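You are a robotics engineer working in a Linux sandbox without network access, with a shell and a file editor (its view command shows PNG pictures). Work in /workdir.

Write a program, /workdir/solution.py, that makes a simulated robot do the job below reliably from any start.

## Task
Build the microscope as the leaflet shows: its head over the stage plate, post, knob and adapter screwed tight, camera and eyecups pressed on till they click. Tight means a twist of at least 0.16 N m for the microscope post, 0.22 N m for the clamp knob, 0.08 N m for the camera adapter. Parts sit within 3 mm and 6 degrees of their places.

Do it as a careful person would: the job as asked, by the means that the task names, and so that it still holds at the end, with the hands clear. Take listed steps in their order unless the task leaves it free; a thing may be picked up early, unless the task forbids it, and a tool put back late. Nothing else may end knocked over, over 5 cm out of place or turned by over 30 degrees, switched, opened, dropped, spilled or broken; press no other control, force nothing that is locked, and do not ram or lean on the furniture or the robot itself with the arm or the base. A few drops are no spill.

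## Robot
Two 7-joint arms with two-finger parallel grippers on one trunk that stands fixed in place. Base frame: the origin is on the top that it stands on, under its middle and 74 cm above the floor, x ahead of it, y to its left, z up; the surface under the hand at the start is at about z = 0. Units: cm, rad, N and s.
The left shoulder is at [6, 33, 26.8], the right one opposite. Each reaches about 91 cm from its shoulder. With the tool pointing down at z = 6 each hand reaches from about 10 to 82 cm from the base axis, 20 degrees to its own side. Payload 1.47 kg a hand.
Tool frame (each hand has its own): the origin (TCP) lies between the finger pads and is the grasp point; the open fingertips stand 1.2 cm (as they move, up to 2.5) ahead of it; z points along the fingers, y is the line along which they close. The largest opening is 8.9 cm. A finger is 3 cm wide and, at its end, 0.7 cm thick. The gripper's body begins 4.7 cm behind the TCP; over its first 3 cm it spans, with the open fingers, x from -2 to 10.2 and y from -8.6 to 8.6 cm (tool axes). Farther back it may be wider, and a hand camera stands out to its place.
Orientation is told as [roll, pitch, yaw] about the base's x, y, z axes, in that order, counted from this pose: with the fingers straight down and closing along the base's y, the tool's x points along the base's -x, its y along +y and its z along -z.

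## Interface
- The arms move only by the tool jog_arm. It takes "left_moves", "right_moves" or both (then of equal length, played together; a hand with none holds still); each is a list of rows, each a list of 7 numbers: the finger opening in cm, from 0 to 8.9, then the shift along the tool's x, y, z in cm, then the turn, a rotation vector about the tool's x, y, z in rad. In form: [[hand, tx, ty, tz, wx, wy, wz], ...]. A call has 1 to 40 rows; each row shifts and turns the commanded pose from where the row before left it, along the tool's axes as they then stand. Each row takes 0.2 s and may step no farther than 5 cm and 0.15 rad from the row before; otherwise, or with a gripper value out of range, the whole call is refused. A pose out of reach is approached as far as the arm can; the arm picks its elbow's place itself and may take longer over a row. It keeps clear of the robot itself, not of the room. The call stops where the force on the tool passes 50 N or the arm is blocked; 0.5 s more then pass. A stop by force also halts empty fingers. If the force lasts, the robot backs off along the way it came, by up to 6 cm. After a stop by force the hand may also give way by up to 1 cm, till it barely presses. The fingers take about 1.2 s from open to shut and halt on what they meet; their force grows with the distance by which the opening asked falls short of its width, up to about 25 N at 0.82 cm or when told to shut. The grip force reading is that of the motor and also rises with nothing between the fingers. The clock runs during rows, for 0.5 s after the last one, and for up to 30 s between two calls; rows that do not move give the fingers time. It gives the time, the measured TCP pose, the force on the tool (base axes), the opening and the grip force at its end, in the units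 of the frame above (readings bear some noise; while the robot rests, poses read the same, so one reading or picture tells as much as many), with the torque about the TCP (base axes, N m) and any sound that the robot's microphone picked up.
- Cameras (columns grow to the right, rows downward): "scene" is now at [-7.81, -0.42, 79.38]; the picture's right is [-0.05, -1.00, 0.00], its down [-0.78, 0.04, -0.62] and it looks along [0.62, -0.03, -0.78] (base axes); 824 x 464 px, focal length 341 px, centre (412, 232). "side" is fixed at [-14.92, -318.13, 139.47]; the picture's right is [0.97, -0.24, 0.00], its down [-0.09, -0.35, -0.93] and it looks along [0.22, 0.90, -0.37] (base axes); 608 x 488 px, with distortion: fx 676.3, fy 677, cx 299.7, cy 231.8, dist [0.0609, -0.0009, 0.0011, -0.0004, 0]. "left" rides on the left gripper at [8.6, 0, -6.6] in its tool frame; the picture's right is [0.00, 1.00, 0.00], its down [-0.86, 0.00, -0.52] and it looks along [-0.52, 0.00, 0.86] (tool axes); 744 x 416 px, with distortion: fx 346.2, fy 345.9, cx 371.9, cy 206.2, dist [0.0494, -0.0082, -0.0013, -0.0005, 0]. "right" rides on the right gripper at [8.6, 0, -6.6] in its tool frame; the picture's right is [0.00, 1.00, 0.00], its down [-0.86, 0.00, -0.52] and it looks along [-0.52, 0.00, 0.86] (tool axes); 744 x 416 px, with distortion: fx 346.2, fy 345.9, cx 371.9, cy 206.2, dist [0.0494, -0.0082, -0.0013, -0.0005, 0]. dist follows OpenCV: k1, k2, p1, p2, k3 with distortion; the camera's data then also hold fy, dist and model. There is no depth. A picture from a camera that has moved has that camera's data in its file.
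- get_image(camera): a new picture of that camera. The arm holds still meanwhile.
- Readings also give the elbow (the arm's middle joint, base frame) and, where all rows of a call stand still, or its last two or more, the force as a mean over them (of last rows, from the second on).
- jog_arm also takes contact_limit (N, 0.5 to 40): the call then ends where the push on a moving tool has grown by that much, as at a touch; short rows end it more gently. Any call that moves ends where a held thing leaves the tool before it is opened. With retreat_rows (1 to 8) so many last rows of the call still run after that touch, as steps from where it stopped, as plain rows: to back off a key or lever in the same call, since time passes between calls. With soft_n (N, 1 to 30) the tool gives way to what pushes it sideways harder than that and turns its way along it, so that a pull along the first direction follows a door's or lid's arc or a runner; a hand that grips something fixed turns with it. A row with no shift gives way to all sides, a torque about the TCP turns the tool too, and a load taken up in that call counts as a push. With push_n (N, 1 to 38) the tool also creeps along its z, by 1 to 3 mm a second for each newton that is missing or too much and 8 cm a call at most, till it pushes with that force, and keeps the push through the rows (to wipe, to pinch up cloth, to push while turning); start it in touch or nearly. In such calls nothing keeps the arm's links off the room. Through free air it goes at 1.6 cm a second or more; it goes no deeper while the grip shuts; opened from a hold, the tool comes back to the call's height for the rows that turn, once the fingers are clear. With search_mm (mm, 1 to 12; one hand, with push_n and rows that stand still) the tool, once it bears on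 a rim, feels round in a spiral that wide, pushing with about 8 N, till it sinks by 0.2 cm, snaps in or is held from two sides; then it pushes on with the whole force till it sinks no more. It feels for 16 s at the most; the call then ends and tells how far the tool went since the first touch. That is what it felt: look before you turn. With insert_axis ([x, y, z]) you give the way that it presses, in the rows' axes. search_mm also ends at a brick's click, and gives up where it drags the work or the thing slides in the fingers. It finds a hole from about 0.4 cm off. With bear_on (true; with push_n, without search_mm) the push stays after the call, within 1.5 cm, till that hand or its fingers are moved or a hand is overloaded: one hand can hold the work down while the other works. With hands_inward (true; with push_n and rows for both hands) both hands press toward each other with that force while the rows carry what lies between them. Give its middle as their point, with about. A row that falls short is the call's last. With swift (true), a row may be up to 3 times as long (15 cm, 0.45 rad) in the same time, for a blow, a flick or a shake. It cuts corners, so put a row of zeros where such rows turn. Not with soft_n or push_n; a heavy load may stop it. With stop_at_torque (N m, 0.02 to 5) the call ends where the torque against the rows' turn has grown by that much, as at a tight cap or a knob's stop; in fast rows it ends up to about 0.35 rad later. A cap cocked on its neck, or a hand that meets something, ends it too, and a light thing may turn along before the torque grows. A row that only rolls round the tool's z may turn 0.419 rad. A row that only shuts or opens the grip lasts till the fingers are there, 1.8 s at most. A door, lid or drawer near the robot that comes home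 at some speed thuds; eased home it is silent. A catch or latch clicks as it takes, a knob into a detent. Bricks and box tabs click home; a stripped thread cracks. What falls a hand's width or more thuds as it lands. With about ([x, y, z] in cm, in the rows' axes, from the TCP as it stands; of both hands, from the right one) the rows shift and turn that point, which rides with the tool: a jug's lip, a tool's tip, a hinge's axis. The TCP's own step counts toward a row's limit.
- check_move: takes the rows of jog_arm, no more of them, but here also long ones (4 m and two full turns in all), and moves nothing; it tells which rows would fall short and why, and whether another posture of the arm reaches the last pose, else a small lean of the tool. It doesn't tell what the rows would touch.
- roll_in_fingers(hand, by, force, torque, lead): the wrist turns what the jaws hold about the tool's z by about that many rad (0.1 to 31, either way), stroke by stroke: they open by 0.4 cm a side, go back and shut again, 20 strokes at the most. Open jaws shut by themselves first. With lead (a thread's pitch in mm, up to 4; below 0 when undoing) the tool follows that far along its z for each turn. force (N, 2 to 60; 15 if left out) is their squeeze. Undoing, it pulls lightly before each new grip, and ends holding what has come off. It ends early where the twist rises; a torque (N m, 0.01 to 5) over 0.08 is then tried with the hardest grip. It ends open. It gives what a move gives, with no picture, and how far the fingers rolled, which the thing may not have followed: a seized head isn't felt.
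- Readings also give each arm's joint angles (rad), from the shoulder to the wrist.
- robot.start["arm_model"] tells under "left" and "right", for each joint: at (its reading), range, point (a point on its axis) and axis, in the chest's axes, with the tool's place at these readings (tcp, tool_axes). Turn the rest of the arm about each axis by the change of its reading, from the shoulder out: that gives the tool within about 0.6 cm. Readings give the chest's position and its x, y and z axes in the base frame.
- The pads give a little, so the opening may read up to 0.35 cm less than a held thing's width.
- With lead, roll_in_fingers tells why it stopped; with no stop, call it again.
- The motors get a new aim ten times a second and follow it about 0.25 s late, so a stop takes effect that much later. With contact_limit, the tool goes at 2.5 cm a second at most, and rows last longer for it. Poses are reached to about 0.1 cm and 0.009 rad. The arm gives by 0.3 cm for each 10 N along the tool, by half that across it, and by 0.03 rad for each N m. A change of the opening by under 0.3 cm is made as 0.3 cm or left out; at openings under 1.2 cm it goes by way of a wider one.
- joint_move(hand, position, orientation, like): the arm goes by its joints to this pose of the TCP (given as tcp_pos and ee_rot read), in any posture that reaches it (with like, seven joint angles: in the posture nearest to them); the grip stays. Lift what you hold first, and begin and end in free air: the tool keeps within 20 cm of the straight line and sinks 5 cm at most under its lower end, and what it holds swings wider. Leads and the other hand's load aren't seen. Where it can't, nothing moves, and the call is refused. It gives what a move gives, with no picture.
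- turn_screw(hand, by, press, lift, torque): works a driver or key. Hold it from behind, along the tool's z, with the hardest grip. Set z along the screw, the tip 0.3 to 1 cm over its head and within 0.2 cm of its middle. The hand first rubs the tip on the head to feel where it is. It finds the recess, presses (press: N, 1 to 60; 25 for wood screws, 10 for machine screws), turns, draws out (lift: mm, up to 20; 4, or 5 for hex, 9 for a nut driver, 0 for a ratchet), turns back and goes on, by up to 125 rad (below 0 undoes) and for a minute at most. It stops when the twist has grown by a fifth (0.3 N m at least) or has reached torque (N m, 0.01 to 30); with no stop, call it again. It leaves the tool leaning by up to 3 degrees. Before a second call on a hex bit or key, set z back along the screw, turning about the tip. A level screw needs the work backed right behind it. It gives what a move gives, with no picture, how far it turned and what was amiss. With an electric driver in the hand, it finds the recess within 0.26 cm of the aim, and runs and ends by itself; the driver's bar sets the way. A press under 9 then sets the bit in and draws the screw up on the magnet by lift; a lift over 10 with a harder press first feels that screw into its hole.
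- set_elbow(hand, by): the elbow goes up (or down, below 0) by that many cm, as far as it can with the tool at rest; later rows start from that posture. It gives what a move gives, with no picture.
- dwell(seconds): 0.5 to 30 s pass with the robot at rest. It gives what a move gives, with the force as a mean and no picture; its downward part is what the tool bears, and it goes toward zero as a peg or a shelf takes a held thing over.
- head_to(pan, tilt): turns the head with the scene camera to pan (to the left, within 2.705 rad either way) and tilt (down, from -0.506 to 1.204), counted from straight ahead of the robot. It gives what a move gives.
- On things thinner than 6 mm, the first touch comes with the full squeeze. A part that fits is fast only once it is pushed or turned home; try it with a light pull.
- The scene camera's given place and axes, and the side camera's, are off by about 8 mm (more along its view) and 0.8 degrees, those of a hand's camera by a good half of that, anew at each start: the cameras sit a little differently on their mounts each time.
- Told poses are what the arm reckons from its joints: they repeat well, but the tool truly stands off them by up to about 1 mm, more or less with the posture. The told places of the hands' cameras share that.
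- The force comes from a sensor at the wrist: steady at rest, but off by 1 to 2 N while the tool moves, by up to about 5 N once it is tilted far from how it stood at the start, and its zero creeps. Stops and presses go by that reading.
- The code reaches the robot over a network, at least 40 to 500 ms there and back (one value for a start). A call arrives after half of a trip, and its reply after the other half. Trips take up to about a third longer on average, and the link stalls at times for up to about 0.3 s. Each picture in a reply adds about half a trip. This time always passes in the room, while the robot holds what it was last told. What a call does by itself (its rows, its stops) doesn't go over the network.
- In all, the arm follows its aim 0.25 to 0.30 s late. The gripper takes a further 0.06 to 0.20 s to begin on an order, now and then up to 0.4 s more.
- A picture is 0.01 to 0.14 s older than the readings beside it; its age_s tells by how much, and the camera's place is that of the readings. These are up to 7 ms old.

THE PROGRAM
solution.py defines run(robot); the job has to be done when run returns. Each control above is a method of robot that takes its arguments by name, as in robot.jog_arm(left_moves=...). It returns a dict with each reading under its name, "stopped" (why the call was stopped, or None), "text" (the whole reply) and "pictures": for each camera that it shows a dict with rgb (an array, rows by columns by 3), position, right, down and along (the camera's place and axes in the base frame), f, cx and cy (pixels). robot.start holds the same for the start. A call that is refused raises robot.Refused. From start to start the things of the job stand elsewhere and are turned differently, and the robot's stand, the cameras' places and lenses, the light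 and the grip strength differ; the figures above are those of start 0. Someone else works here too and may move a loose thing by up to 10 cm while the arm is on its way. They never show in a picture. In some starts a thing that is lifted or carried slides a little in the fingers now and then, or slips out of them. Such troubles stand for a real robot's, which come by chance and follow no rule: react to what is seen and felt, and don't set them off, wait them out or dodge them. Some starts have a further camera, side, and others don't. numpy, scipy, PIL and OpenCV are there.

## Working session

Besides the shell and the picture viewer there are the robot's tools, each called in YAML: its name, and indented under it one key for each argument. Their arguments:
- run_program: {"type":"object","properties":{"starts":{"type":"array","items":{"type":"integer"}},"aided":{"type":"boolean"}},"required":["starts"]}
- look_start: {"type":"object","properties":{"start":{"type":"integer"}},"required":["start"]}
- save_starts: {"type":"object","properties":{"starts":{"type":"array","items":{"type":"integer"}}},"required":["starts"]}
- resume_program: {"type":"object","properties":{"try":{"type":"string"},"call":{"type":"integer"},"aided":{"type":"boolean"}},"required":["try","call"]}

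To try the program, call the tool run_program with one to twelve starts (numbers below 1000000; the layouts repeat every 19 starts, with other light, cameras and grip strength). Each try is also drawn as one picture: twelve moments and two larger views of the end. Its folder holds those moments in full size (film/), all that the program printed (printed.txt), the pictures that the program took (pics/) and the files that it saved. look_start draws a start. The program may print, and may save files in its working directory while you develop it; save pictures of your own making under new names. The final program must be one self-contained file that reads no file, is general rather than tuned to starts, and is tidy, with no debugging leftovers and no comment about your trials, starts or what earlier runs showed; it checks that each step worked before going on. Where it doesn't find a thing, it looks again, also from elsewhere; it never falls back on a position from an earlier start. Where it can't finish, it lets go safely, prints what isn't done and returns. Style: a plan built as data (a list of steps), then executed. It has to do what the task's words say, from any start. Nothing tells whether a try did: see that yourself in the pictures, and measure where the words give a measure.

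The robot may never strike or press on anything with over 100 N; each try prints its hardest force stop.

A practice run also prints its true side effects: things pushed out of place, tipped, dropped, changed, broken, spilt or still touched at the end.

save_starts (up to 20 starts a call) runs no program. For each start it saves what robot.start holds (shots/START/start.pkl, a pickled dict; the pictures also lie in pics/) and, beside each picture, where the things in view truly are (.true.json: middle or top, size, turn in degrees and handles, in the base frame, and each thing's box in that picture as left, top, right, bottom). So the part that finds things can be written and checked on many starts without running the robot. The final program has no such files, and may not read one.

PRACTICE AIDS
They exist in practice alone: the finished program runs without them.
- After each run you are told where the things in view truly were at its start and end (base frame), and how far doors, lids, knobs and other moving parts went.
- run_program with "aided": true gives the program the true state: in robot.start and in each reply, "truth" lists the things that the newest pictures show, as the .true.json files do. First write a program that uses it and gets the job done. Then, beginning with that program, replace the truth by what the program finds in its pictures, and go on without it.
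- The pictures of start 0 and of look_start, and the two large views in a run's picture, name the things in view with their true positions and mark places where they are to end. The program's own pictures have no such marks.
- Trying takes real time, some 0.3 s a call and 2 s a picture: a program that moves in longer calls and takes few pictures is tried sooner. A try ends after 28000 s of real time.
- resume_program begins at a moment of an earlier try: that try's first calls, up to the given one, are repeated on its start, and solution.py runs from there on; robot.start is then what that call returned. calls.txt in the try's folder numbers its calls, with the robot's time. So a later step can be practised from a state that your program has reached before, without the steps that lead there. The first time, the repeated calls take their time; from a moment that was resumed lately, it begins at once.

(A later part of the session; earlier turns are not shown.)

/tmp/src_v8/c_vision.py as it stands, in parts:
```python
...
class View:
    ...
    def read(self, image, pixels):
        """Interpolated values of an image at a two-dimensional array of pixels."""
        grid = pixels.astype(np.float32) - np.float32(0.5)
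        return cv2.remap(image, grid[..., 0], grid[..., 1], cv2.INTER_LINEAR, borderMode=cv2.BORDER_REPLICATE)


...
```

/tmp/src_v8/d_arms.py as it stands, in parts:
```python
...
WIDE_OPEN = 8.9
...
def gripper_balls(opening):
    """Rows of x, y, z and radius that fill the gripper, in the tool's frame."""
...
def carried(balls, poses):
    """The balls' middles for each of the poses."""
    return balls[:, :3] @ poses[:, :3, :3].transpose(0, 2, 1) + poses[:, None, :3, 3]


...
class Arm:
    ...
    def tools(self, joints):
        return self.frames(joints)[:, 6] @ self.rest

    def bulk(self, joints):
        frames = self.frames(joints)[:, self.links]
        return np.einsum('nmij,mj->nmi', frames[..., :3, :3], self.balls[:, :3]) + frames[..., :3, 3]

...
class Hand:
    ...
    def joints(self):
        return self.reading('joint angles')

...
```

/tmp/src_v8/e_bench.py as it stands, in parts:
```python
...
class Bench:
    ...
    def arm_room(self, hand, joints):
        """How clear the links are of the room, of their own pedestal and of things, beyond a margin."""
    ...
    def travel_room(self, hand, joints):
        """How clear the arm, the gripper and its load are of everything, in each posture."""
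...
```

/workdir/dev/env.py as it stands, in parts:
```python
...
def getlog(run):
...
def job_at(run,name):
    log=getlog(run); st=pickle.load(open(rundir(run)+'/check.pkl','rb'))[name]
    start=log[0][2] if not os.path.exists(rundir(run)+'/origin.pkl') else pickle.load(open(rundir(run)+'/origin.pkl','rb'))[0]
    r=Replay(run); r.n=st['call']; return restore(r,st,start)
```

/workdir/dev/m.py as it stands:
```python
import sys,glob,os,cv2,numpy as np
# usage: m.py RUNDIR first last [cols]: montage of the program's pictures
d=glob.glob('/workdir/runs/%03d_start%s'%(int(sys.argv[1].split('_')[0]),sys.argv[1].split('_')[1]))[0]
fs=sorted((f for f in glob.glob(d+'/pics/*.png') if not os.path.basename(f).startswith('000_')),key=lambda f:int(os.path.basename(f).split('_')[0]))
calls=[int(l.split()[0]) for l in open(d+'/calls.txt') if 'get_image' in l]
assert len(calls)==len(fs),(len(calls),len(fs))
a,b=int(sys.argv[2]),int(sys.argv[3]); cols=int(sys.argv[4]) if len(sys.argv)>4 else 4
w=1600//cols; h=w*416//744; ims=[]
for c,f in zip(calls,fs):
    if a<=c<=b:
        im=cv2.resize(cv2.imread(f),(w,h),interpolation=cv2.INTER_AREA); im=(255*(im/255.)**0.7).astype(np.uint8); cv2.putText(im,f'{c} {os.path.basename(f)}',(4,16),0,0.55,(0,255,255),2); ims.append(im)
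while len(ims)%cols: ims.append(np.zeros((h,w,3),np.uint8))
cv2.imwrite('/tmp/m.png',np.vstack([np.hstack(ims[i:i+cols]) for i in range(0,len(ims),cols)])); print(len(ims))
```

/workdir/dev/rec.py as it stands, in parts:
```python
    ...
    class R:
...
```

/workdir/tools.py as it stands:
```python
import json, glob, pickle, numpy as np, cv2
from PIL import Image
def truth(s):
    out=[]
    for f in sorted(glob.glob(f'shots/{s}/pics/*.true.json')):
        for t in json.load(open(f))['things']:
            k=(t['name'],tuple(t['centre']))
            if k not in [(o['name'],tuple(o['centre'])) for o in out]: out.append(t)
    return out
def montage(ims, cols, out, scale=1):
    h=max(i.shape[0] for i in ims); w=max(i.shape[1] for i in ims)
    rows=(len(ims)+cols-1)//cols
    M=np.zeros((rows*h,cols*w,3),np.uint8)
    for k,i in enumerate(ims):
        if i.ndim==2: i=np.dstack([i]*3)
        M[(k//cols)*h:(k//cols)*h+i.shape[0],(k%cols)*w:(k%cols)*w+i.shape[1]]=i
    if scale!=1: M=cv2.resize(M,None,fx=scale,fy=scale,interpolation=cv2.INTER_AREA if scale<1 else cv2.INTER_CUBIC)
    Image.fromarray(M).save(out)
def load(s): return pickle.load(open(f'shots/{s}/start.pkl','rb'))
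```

View /tmp/m.png

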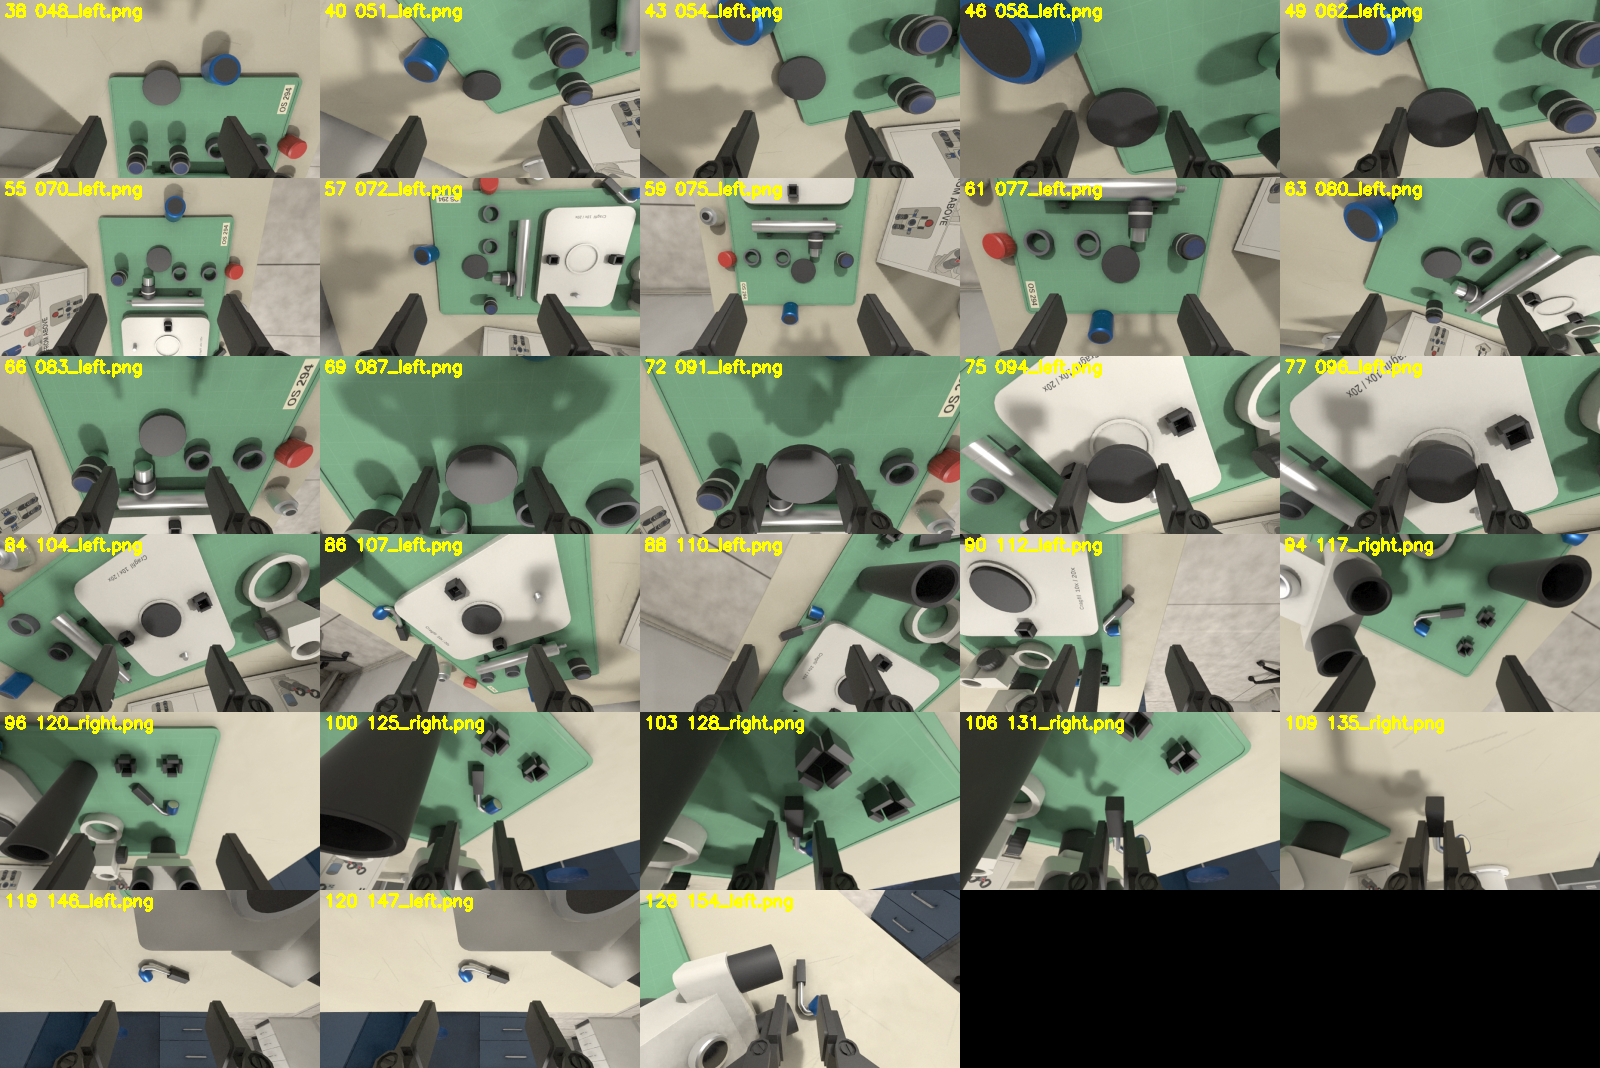

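```bash
cd /workdir && python3 - <<'E'
import cv2,numpy as np,json
d='runs/033_start118/'
ims=[cv2.imread(d+'pics/'+f) for f in ('131_right.png','135_right.png','146_left.png','154_left.png')]
a=np.vstack([np.hstack(ims[:2]),np.hstack(ims[2:])])
f=[cv2.imread(d+'film/'+f) for f in ('09_193s.png','10_227s.png')]
print(f[0].shape)
f=np.hstack([cv2.resize(x,(744,744*x.shape[0]//x.shape[1])) for x in f])
cv2.imwrite('/tmp/m.png',(255*(np.vstack([a,f])/255.)**0.75).astype(np.uint8))
for n in ('125_right','128_right','131_right','135_right','146_left','154_left'):
    j=json.load(open(d+'pics/'+n+'.json')); print(n,{k:np.round(v,2).tolist() for k,v in j.items() if k in('position','along','right')})
E
```

```text
(400, 640, 3)
125_right {'position': [66.69, -14.18, 14.05], 'right': [0.6, -0.8, 0.01], 'along': [-0.61, -0.46, -0.64]}
128_right {'position': [64.75, -15.63, 7.56], 'right': [0.59, -0.8, 0.04], 'along': [-0.59, -0.47, -0.65]}
131_right {'position': [64.78, -15.55, 12.62], 'right': [0.59, -0.8, 0.04], 'along': [-0.59, -0.47, -0.65]}
135_right {'position': [51.21, -46.45, 11.77], 'right': [-0.53, -0.85, 0.04], 'along': [-0.66, 0.38, -0.65]}
146_left {'position': [40.47, -23.06, 13.46], 'right': [1.0, 0.0, 0.0], 'along': [0.0, -0.82, -0.57]}
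154_left {'position': [35.33, -35.71, 17.39], 'right': [-0.53, -0.84, 0.05], 'along': [0.38, -0.29, -0.88]}
```

View /tmp/m.png

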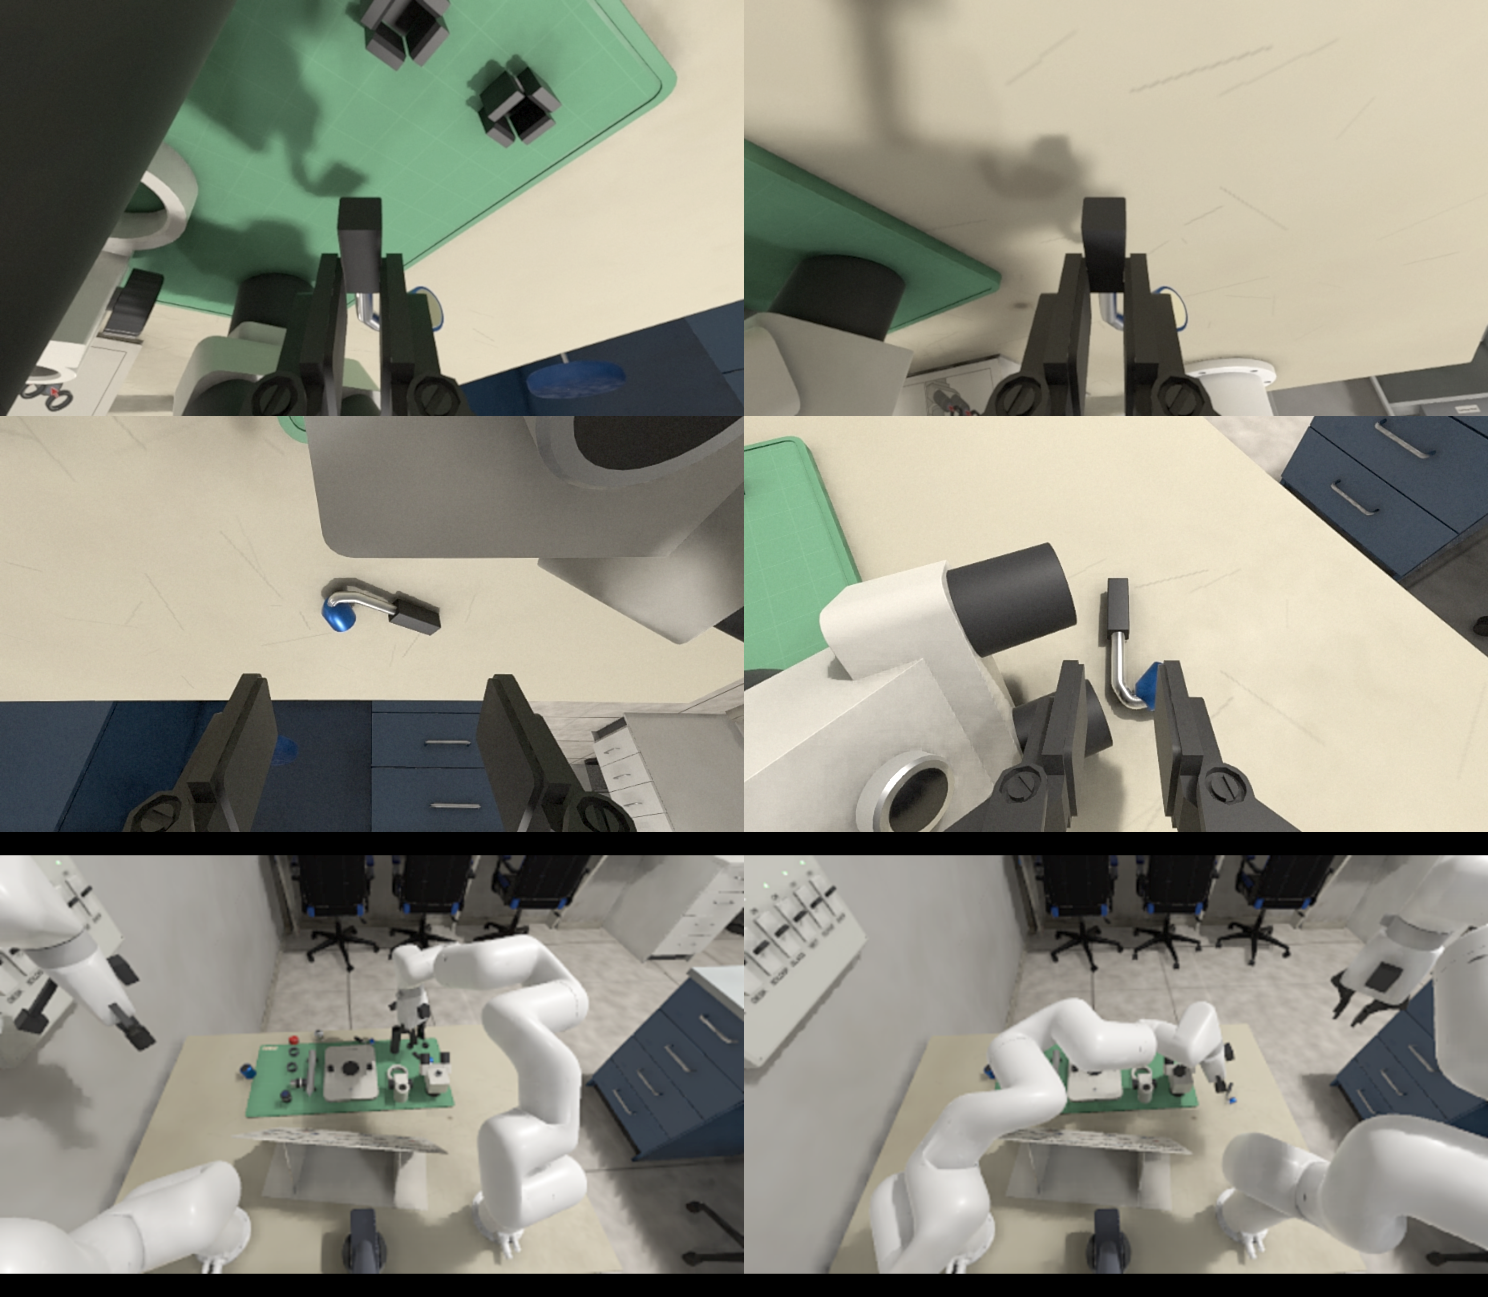

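```bash
cd /workdir && cat > dev/t51.py <<'E'
exec(open('/workdir/dev/env.py').read())
job=job_at('34_118','right lamp'); log=getlog('34_118'); b=job.bench; L,R=job.hands
def pairs(hand,q):
    other, balls = b.other(hand), gripper_balls(WIDE_OPEN)
    balls = np.vstack([balls[balls[:, 3] >= 1], [(0, y, 0, 2.5) for y in (-4, 0, 4)]])
    mine, theirs = (np.concatenate([h.arm.bulk(q), carried(balls, h.arm.tools(q))], 1) for h, q in ((hand, q), (other, other.joints)))
    radii = np.r_[hand.arm.balls[:, 3], balls[:, 3]]; links=np.r_[hand.arm.links,np.full(len(balls),7)]
    g = np.linalg.norm(mine[0][:, None] - theirs[0], axis=-1) - radii[:, None] - radii
    i,j=np.unravel_index(g.argmin(),g.shape); return round(g.min(),2),links[i],links[j],mine[0][i],theirs[0][j]
for i in (141,143,147,149,151):
    L.readings.update(log[i][2]); print(i,pairs(L,L.joints), b.travel_room(L,L.joints[None]), b.travel_room(R,R.joints[None]))
q=np.array(log[146][1]['like']); print('goal',pairs(L,q),b.travel_room(L,q[None]),b.arm_room(L,q[None]))
print(L.arm.bulk(q)[0][L.arm.links>=4])
E
python3 dev/t51.py
```

```text
141 (np.float64(5.16), np.int64(5), np.int64(1), array([ 23.72, -26.43,  33.41]), array([ 11.04, -27.17,  28.39])) [2.16] [2.16]
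143 (np.float64(10.05), np.int64(5), np.int64(7), array([ 36.47, -30.67,  37.59]), array([ 35.81, -47.14,  41.96])) [3.] [3.]
147 (np.float64(6.41), np.int64(4), np.int64(1), array([ 25.72, -25.6 ,  31.39]), array([ 12.15, -27.84,  25.91])) [3.] [3.]
149 (np.float64(2.53), np.int64(4), np.int64(1), array([ 22.34, -25.6 ,  29.14]), array([ 12.15, -27.84,  25.91])) [-0.47] [-0.47]
151 (np.float64(0.77), np.int64(4), np.int64(1), array([ 20.68, -25.42,  28.21]), array([ 12.15, -27.84,  25.91])) [-2.23] [-2.23]
goal (np.float64(-1.5), np.int64(5), np.int64(1), array([ 18.6 , -30.29,  27.09]), array([ 12.15, -27.84,  25.91])) [-4.5] [2.3]
[[ 17.2  -14.71  34.76]
 [ 18.95 -17.1   34.71]
 [ 20.7  -19.5   34.67]
 [ 22.46 -21.89  34.62]
 [ 23.97 -26.96  31.75]
 [ 22.32 -26.35  30.22]
 [ 20.66 -25.75  28.69]
 [ 19.   -25.15  27.16]
 [ 19.71 -25.41  27.81]
 [ 19.16 -27.85  27.45]
 [ 18.6  -30.29  27.09]
 [ 18.04 -32.74  26.73]
 [ 17.17 -32.68  27.7 ]
 [ 18.73 -32.78  25.97]
 [ 20.29 -32.88  24.24]
 [ 21.85 -32.99  22.5 ]]
```

```bash
cd /workdir && sed -n 585,690p runs/033_start123/calls.txt | awk '{printf "%s %s %s; ", $1,$2,substr($4,1,5)}'; python3 dev/m.py 33_123 585 692 6
```

```text
585 1365.7 joint; 586 1365.9 get_i; 587 1367.8 joint; 588 1368.0 get_i; 589 1372.1 joint; 590 1373.6 joint; 591 1375.6 joint; 592 1378.0 joint; 593 1380.1 joint; 594 1380.2 get_i; 595 1383.2 joint; 596 1385.9 joint; 597 1386.2 get_i; 598 1389.9 jog_a; 599 1393.1 joint; 600 1396.2 joint; 601 1396.4 get_i; 602 1398.6 jog_a; 603 1400.9 jog_a; 604 1401.1 get_i; 605 1402.9 jog_a; 606 1405.7 jog_a; 607 1405.8 get_i; 608 1407.9 joint; 609 1409.7 joint; 610 1411.5 joint; 611 1412.8 joint; 612 1413.0 get_i; 613 1414.8 jog_a; 614 1415.0 get_i; 615 1417.4 jog_a; 616 1419.6 jog_a; 617 1420.9 jog_a; 618 1422.6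 jog_a; 619 1424.3 jog_a; 620 1426.5 jog_a; 621 1428.4 jog_a; 622 1430.0 joint; 623 1430.2 get_i; 624 1433.5 joint; 625 1433.8 get_i; 626 1437.9 joint; 627 1439.5 joint; 628 1442.1 joint; 629 1443.6 joint; 630 1443.8 get_i; 631 1446.6 joint; 632 1446.8 get_i; 633 1452.9 jog_a; 634 1455.1 joint; 635 1455.3 get_i; 636 1458.0 jog_a; 637 1460.3 jog_a; 638 1460.5 get_i; 639 1462.7 jog_a; 640 1465.3 joint; 641 1465.5 get_i; 642 1468.2 joint; 643 1468.4 get_i; 644 1473.5 joint; 645 1473.7 get_i; 646 1476.1 joint; 647 1476.3 get_i; 648 1479.2 joint; 649 1480.3 joint; 650 1480.5 get_i; 651 1487.2 joint; 652 1489.3 joint; 653 1489.5 get_i; 654 1492.7 joint; 655 1492.9 get_i; 656 1515.2 joint; 657 1515.4 get_i; 658 1517.8 jog_a; 659 1520.2 jog_a; 660 1521.9 jog_a; 661 1523.6 jog_a; 662 1525.5 jog_a; 663 1542.5 joint; 664 1542.7 get_i; 665 1544.7 joint; 666 1544.9 get_i; 667 1563.4 joint; 668 1563.6 get_i; 669 1566.1 jog_a; 670 1568.3 jog_a; 671 1570.0 jog_a; 672 1571.7 jog_a; 673 1573.6 jog_a; 674 1587.2 joint; 675 1587.4 get_i; 676 1589.4 joint; 677 1589.7 get_i; 678 1606.6 joint; 679 1606.8 get_i; 680 1609.2 jog_a; 681 1611.3 jog_a; 682 1613.0 jog_a; 683 1614.8 jog_a; 684 1616.6 jog_a; 685 1630.4 joint; 686 1630.6 get_i; 687 1632.5 joint; 688 1632.7 get_i; 689 1649.2 joint; 690 1649.3 get_i; 36
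```

View /tmp/m.png

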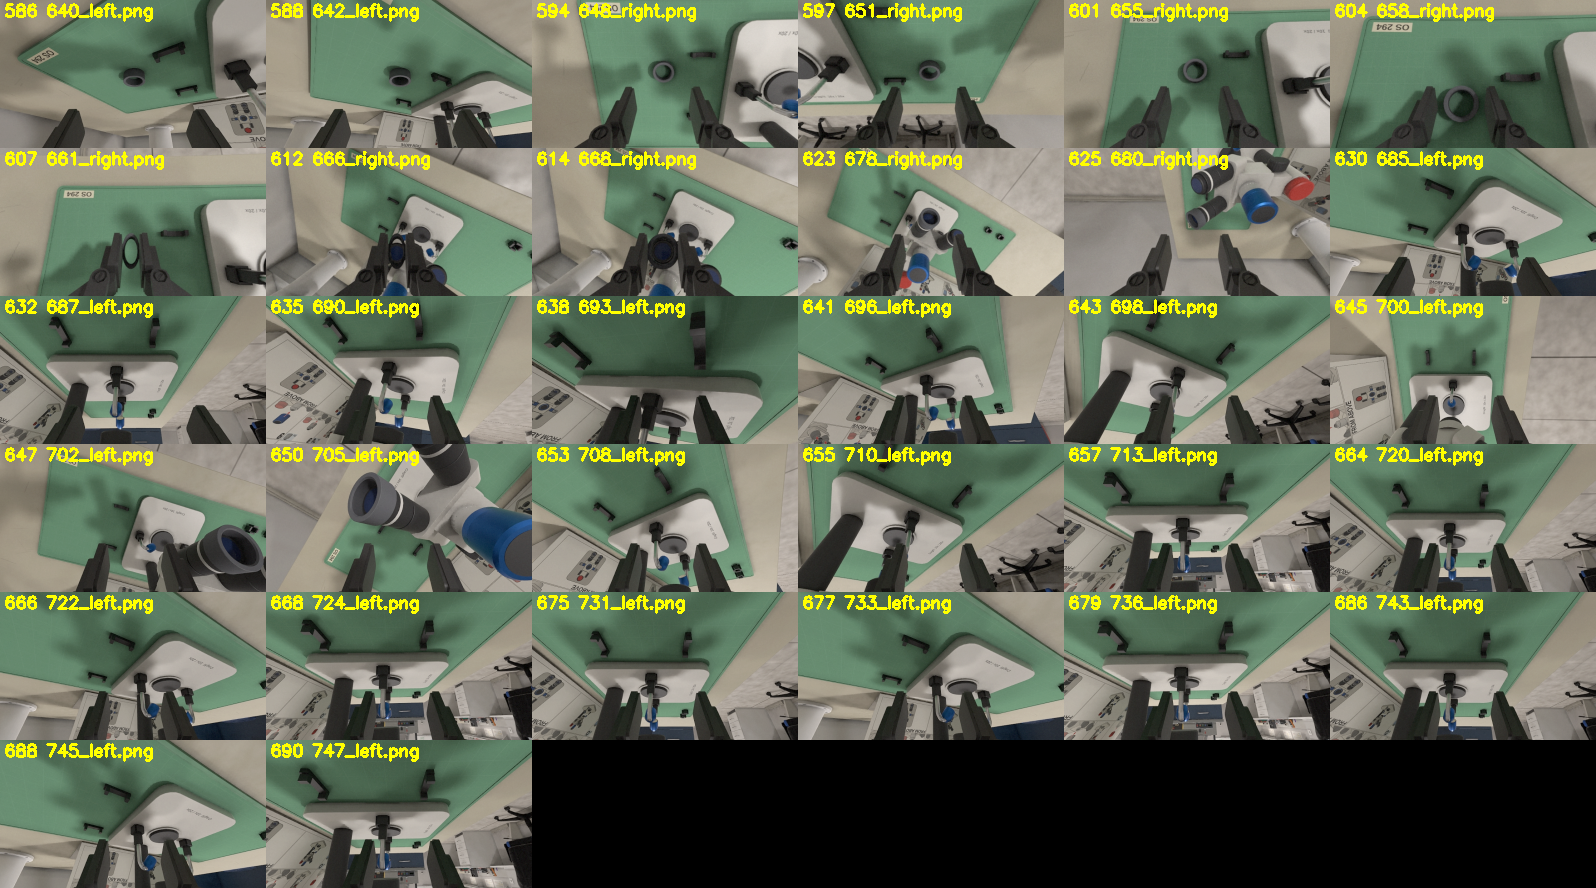

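```bash
cd /workdir && sed -n 535,586p runs/033_start123/calls.txt | awk '{printf "%s %s %s; ", $1,$2,substr($4,1,5)}'; python3 dev/m.py 33_123 540 586 4
```

```text
535 1270.4 jog_a; 536 1272.3 jog_a; 537 1273.9 joint; 538 1275.8 joint; 539 1275.9 get_i; 540 1280.2 joint; 541 1280.3 get_i; 542 1284.6 joint; 543 1284.8 get_i; 544 1287.2 jog_a; 545 1289.4 jog_a; 546 1290.9 jog_a; 547 1292.8 jog_a; 548 1294.2 jog_a; 549 1296.1 jog_a; 550 1298.5 joint; 551 1298.7 get_i; 552 1303.3 joint; 553 1303.5 get_i; 554 1307.9 joint; 555 1308.1 get_i; 556 1311.4 joint; 557 1311.7 get_i; 558 1315.3 jog_a; 559 1316.5 joint; 560 1318.5 joint; 561 1320.4 joint; 562 1320.6 get_i; 563 1322.9 jog_a; 564 1325.2 jog_a; 565 1325.4 get_i; 566 1327.1 jog_a; 567 1329.9 jog_a; 568 1330.1 get_i; 569 1332.4 joint; 570 1334.5 joint; 571 1334.7 get_i; 572 1336.6 jog_a; 573 1338.6 jog_a; 574 1340.9 jog_a; 575 1343.0 jog_a; 576 1346.1 joint; 577 1346.3 get_i; 578 1349.0 joint; 579 1349.2 get_i; 580 1351.1 joint; 581 1354.2 joint; 582 1354.4 get_i; 583 1361.7 joint; 584 1363.4 joint; 585 1365.7 joint; 586 1365.9 get_i; 16
```

View /tmp/m.png

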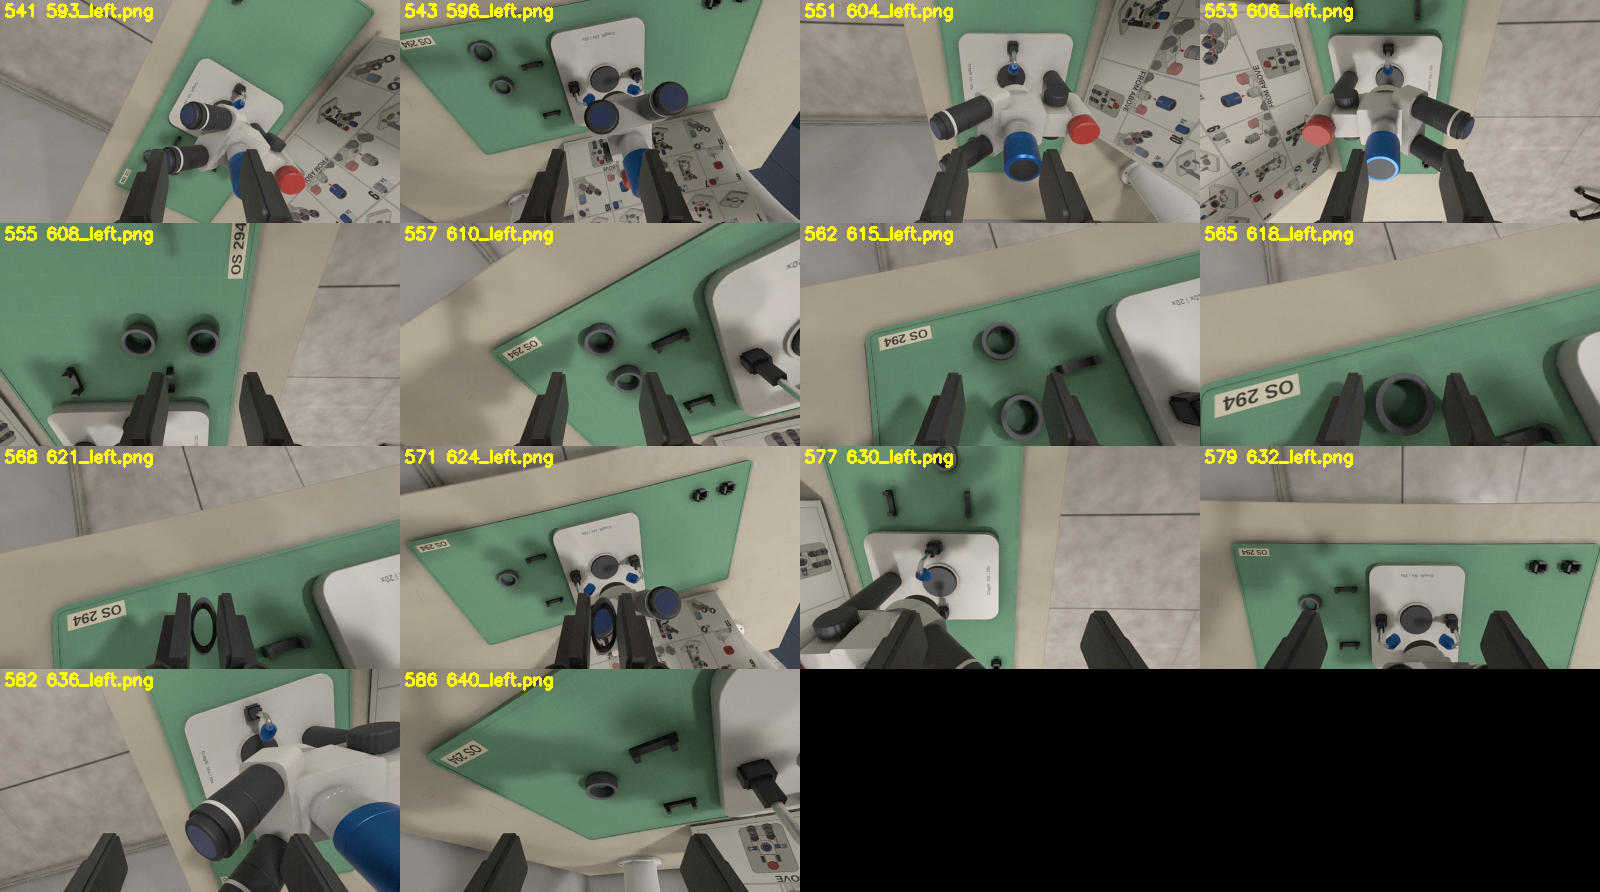

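```bash
cd /workdir && grep -h -A3 '== .* eyecup hover' runs/03[124]_*/notes.txt | grep 'load eyecup' | cut -c1-120; python3 dev/n.py 34_123 | sed -n '/== left eyecup t/,$p' | cut -c1-150 | head -40; python3 - <<'E'
import cv2,numpy as np
d='runs/033_start123/pics/'
ims=[cv2.imread(d+f)[150:,220:520] for f in ('618_left.png','621_left.png','624_left.png','666_right.png','668_right.png')]
cv2.imwrite('/tmp/m.png',(255*(np.hstack(ims)/255.)**0.55).astype(np.uint8))
E
grep -n "'eyecup'" src/b_parts.py; grep -n -A3 "'eyepiece':" src/b_parts.py
```

```text
[520] load eyecup [ 0.03 -0.02  0.03] [ 0.   -0.02  0.  ] sight -0.03 0.51
[555] load eyecup [ 0.05 -0.    0.18] [0. 0. 0.] sight 0.25 0.36
[625] load eyecup [0.07 0.03 0.1 ] [-0.   -0.03 -0.  ] sight 0.03 0.32
[659] load eyecup [ 0.12 -0.02  0.16] [ 0.   -0.06  0.  ] sight -0.15 0.31
[603] load eyecup [ 0.44 -0.02  0.16] [ 0.   -0.13  0.  ] sight -0.25 0.52
[637] load eyecup [ 0.22 -0.02  0.2 ] [ 0.   -0.13 -0.  ] sight -0.14 0.60
[627] load eyecup [0.2  0.01 0.26] [-0.   -0.08 -0.  ] sight 0.04 0.37
[660] load eyecup [0.26 0.   0.29] [-0.   -0.11 -0.  ] sight -0.02 0.49
[516] load eyecup [ 0.1  -0.01  0.13] [ 0.   -0.05  0.  ] sight 0.08 0.32
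[550] load eyecup [-0.23 -0.01  0.27] [ 0.   -0.01  0.  ] sight 0.41 0.34
[590] load eyecup [0.15 0.01 0.16] [-0.   -0.11  0.  ] sight -0.14 0.48
[623] load eyecup [0.11 0.01 0.12] [-0.   -0.05 -0.  ] sight -0.13 0.43
[537] load eyecup [-0.01  0.04 -0.01] [-0.   0.1 -0. ] sight 0.23 0.31
[581] load eyecup [0.04 0.01 0.14] [-0.   -0.02 -0.  ] sight 0.27 0.29
[517] == left eyecup t 1240.20
[517] leg eyecup 1.56 left 5 1.10 [55.83 4.87 23.73] True
[521] leg eyecup 1.80 left 5 1.10 [55.83 4.87 23.73] True
[536] == left eyecup hover t 1274.90
[537] load eyecup [-0.01 0.04 -0.01] [-0. 0.1 -0. ] sight 0.23 0.31
[537] sight [0.03 0.03 0.02] 0.31
[537] sight [0.01 0.07 0.03] 0.10
[540] press [ 0.08 -0.14 1.15] [ 3.1 -0.5 1.4] 3.33
[541] search it sank and bears again, or is held from two sides; the commanded pose is now the measured one [-0.15 -0.24 0.48] [1.9 0.2 0.8] 3.33
[546] HEARD snap
[552] seated left eyecup [-0.01 0. 0.07] [-1.95 -1.29 0. ] 0.46
[552] == right eyecup t 1303.70
[552] leg eyecup 2.54 left 6 1.10 [55.76 -0.76 23.72] True
[556] leg eyecup 2.33 right 5 1.10 [55.76 -0.76 23.72] True
[565] leg eyecup 2.48 right 5 1.10 [55.76 -0.76 23.72] True
[580] == right eyecup hover t 1353.50
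[581] load eyecup [0.04 0.01 0.14] [-0. -0.02 -0. ] sight 0.27 0.29
[581] sight [ 0.11 -0.04 0.15] 0.30
[581] sight [0.15 0.02 0.11] 0.18
[584] press [-0. 0.12 0.16] [ 0.9 -0.2 1.4] 3.47
[587] HEARD snap
[593] seated right eyecup [ 0.03 -0.04 0.01] [-1.18 0.53 0. ] 0.69
[593] == head straight at the end t 1373.20
[593] offset head straight at the end -0.07
47:    'eyecup': [rod('slate', 0, 1.48, 1.72, 1.33)],
49:ROUND = {'stage plate', 'post', 'sleeve', 'knob', 'adapter', 'camera', 'eyepiece', 'eyecup'}
50:ENDS_ALIKE = {'stage plate', 'sleeve', 'eyecup'}
45:    'eyepiece': [rod('metal', 0, 1.8, 1.1), rod('black', 1.8, 3.35, 1.54), rod('white', 3.35, 3.7, 1.54),
46-                 rod('black', 3.7, 4.37, 1.54), rod('black', 4.37, 4.99, 1.24), rod('blue', 4.99, 5.0, 1.0)],
47-    'eyecup': [rod('slate', 0, 1.48, 1.72, 1.33)],
48-}
```

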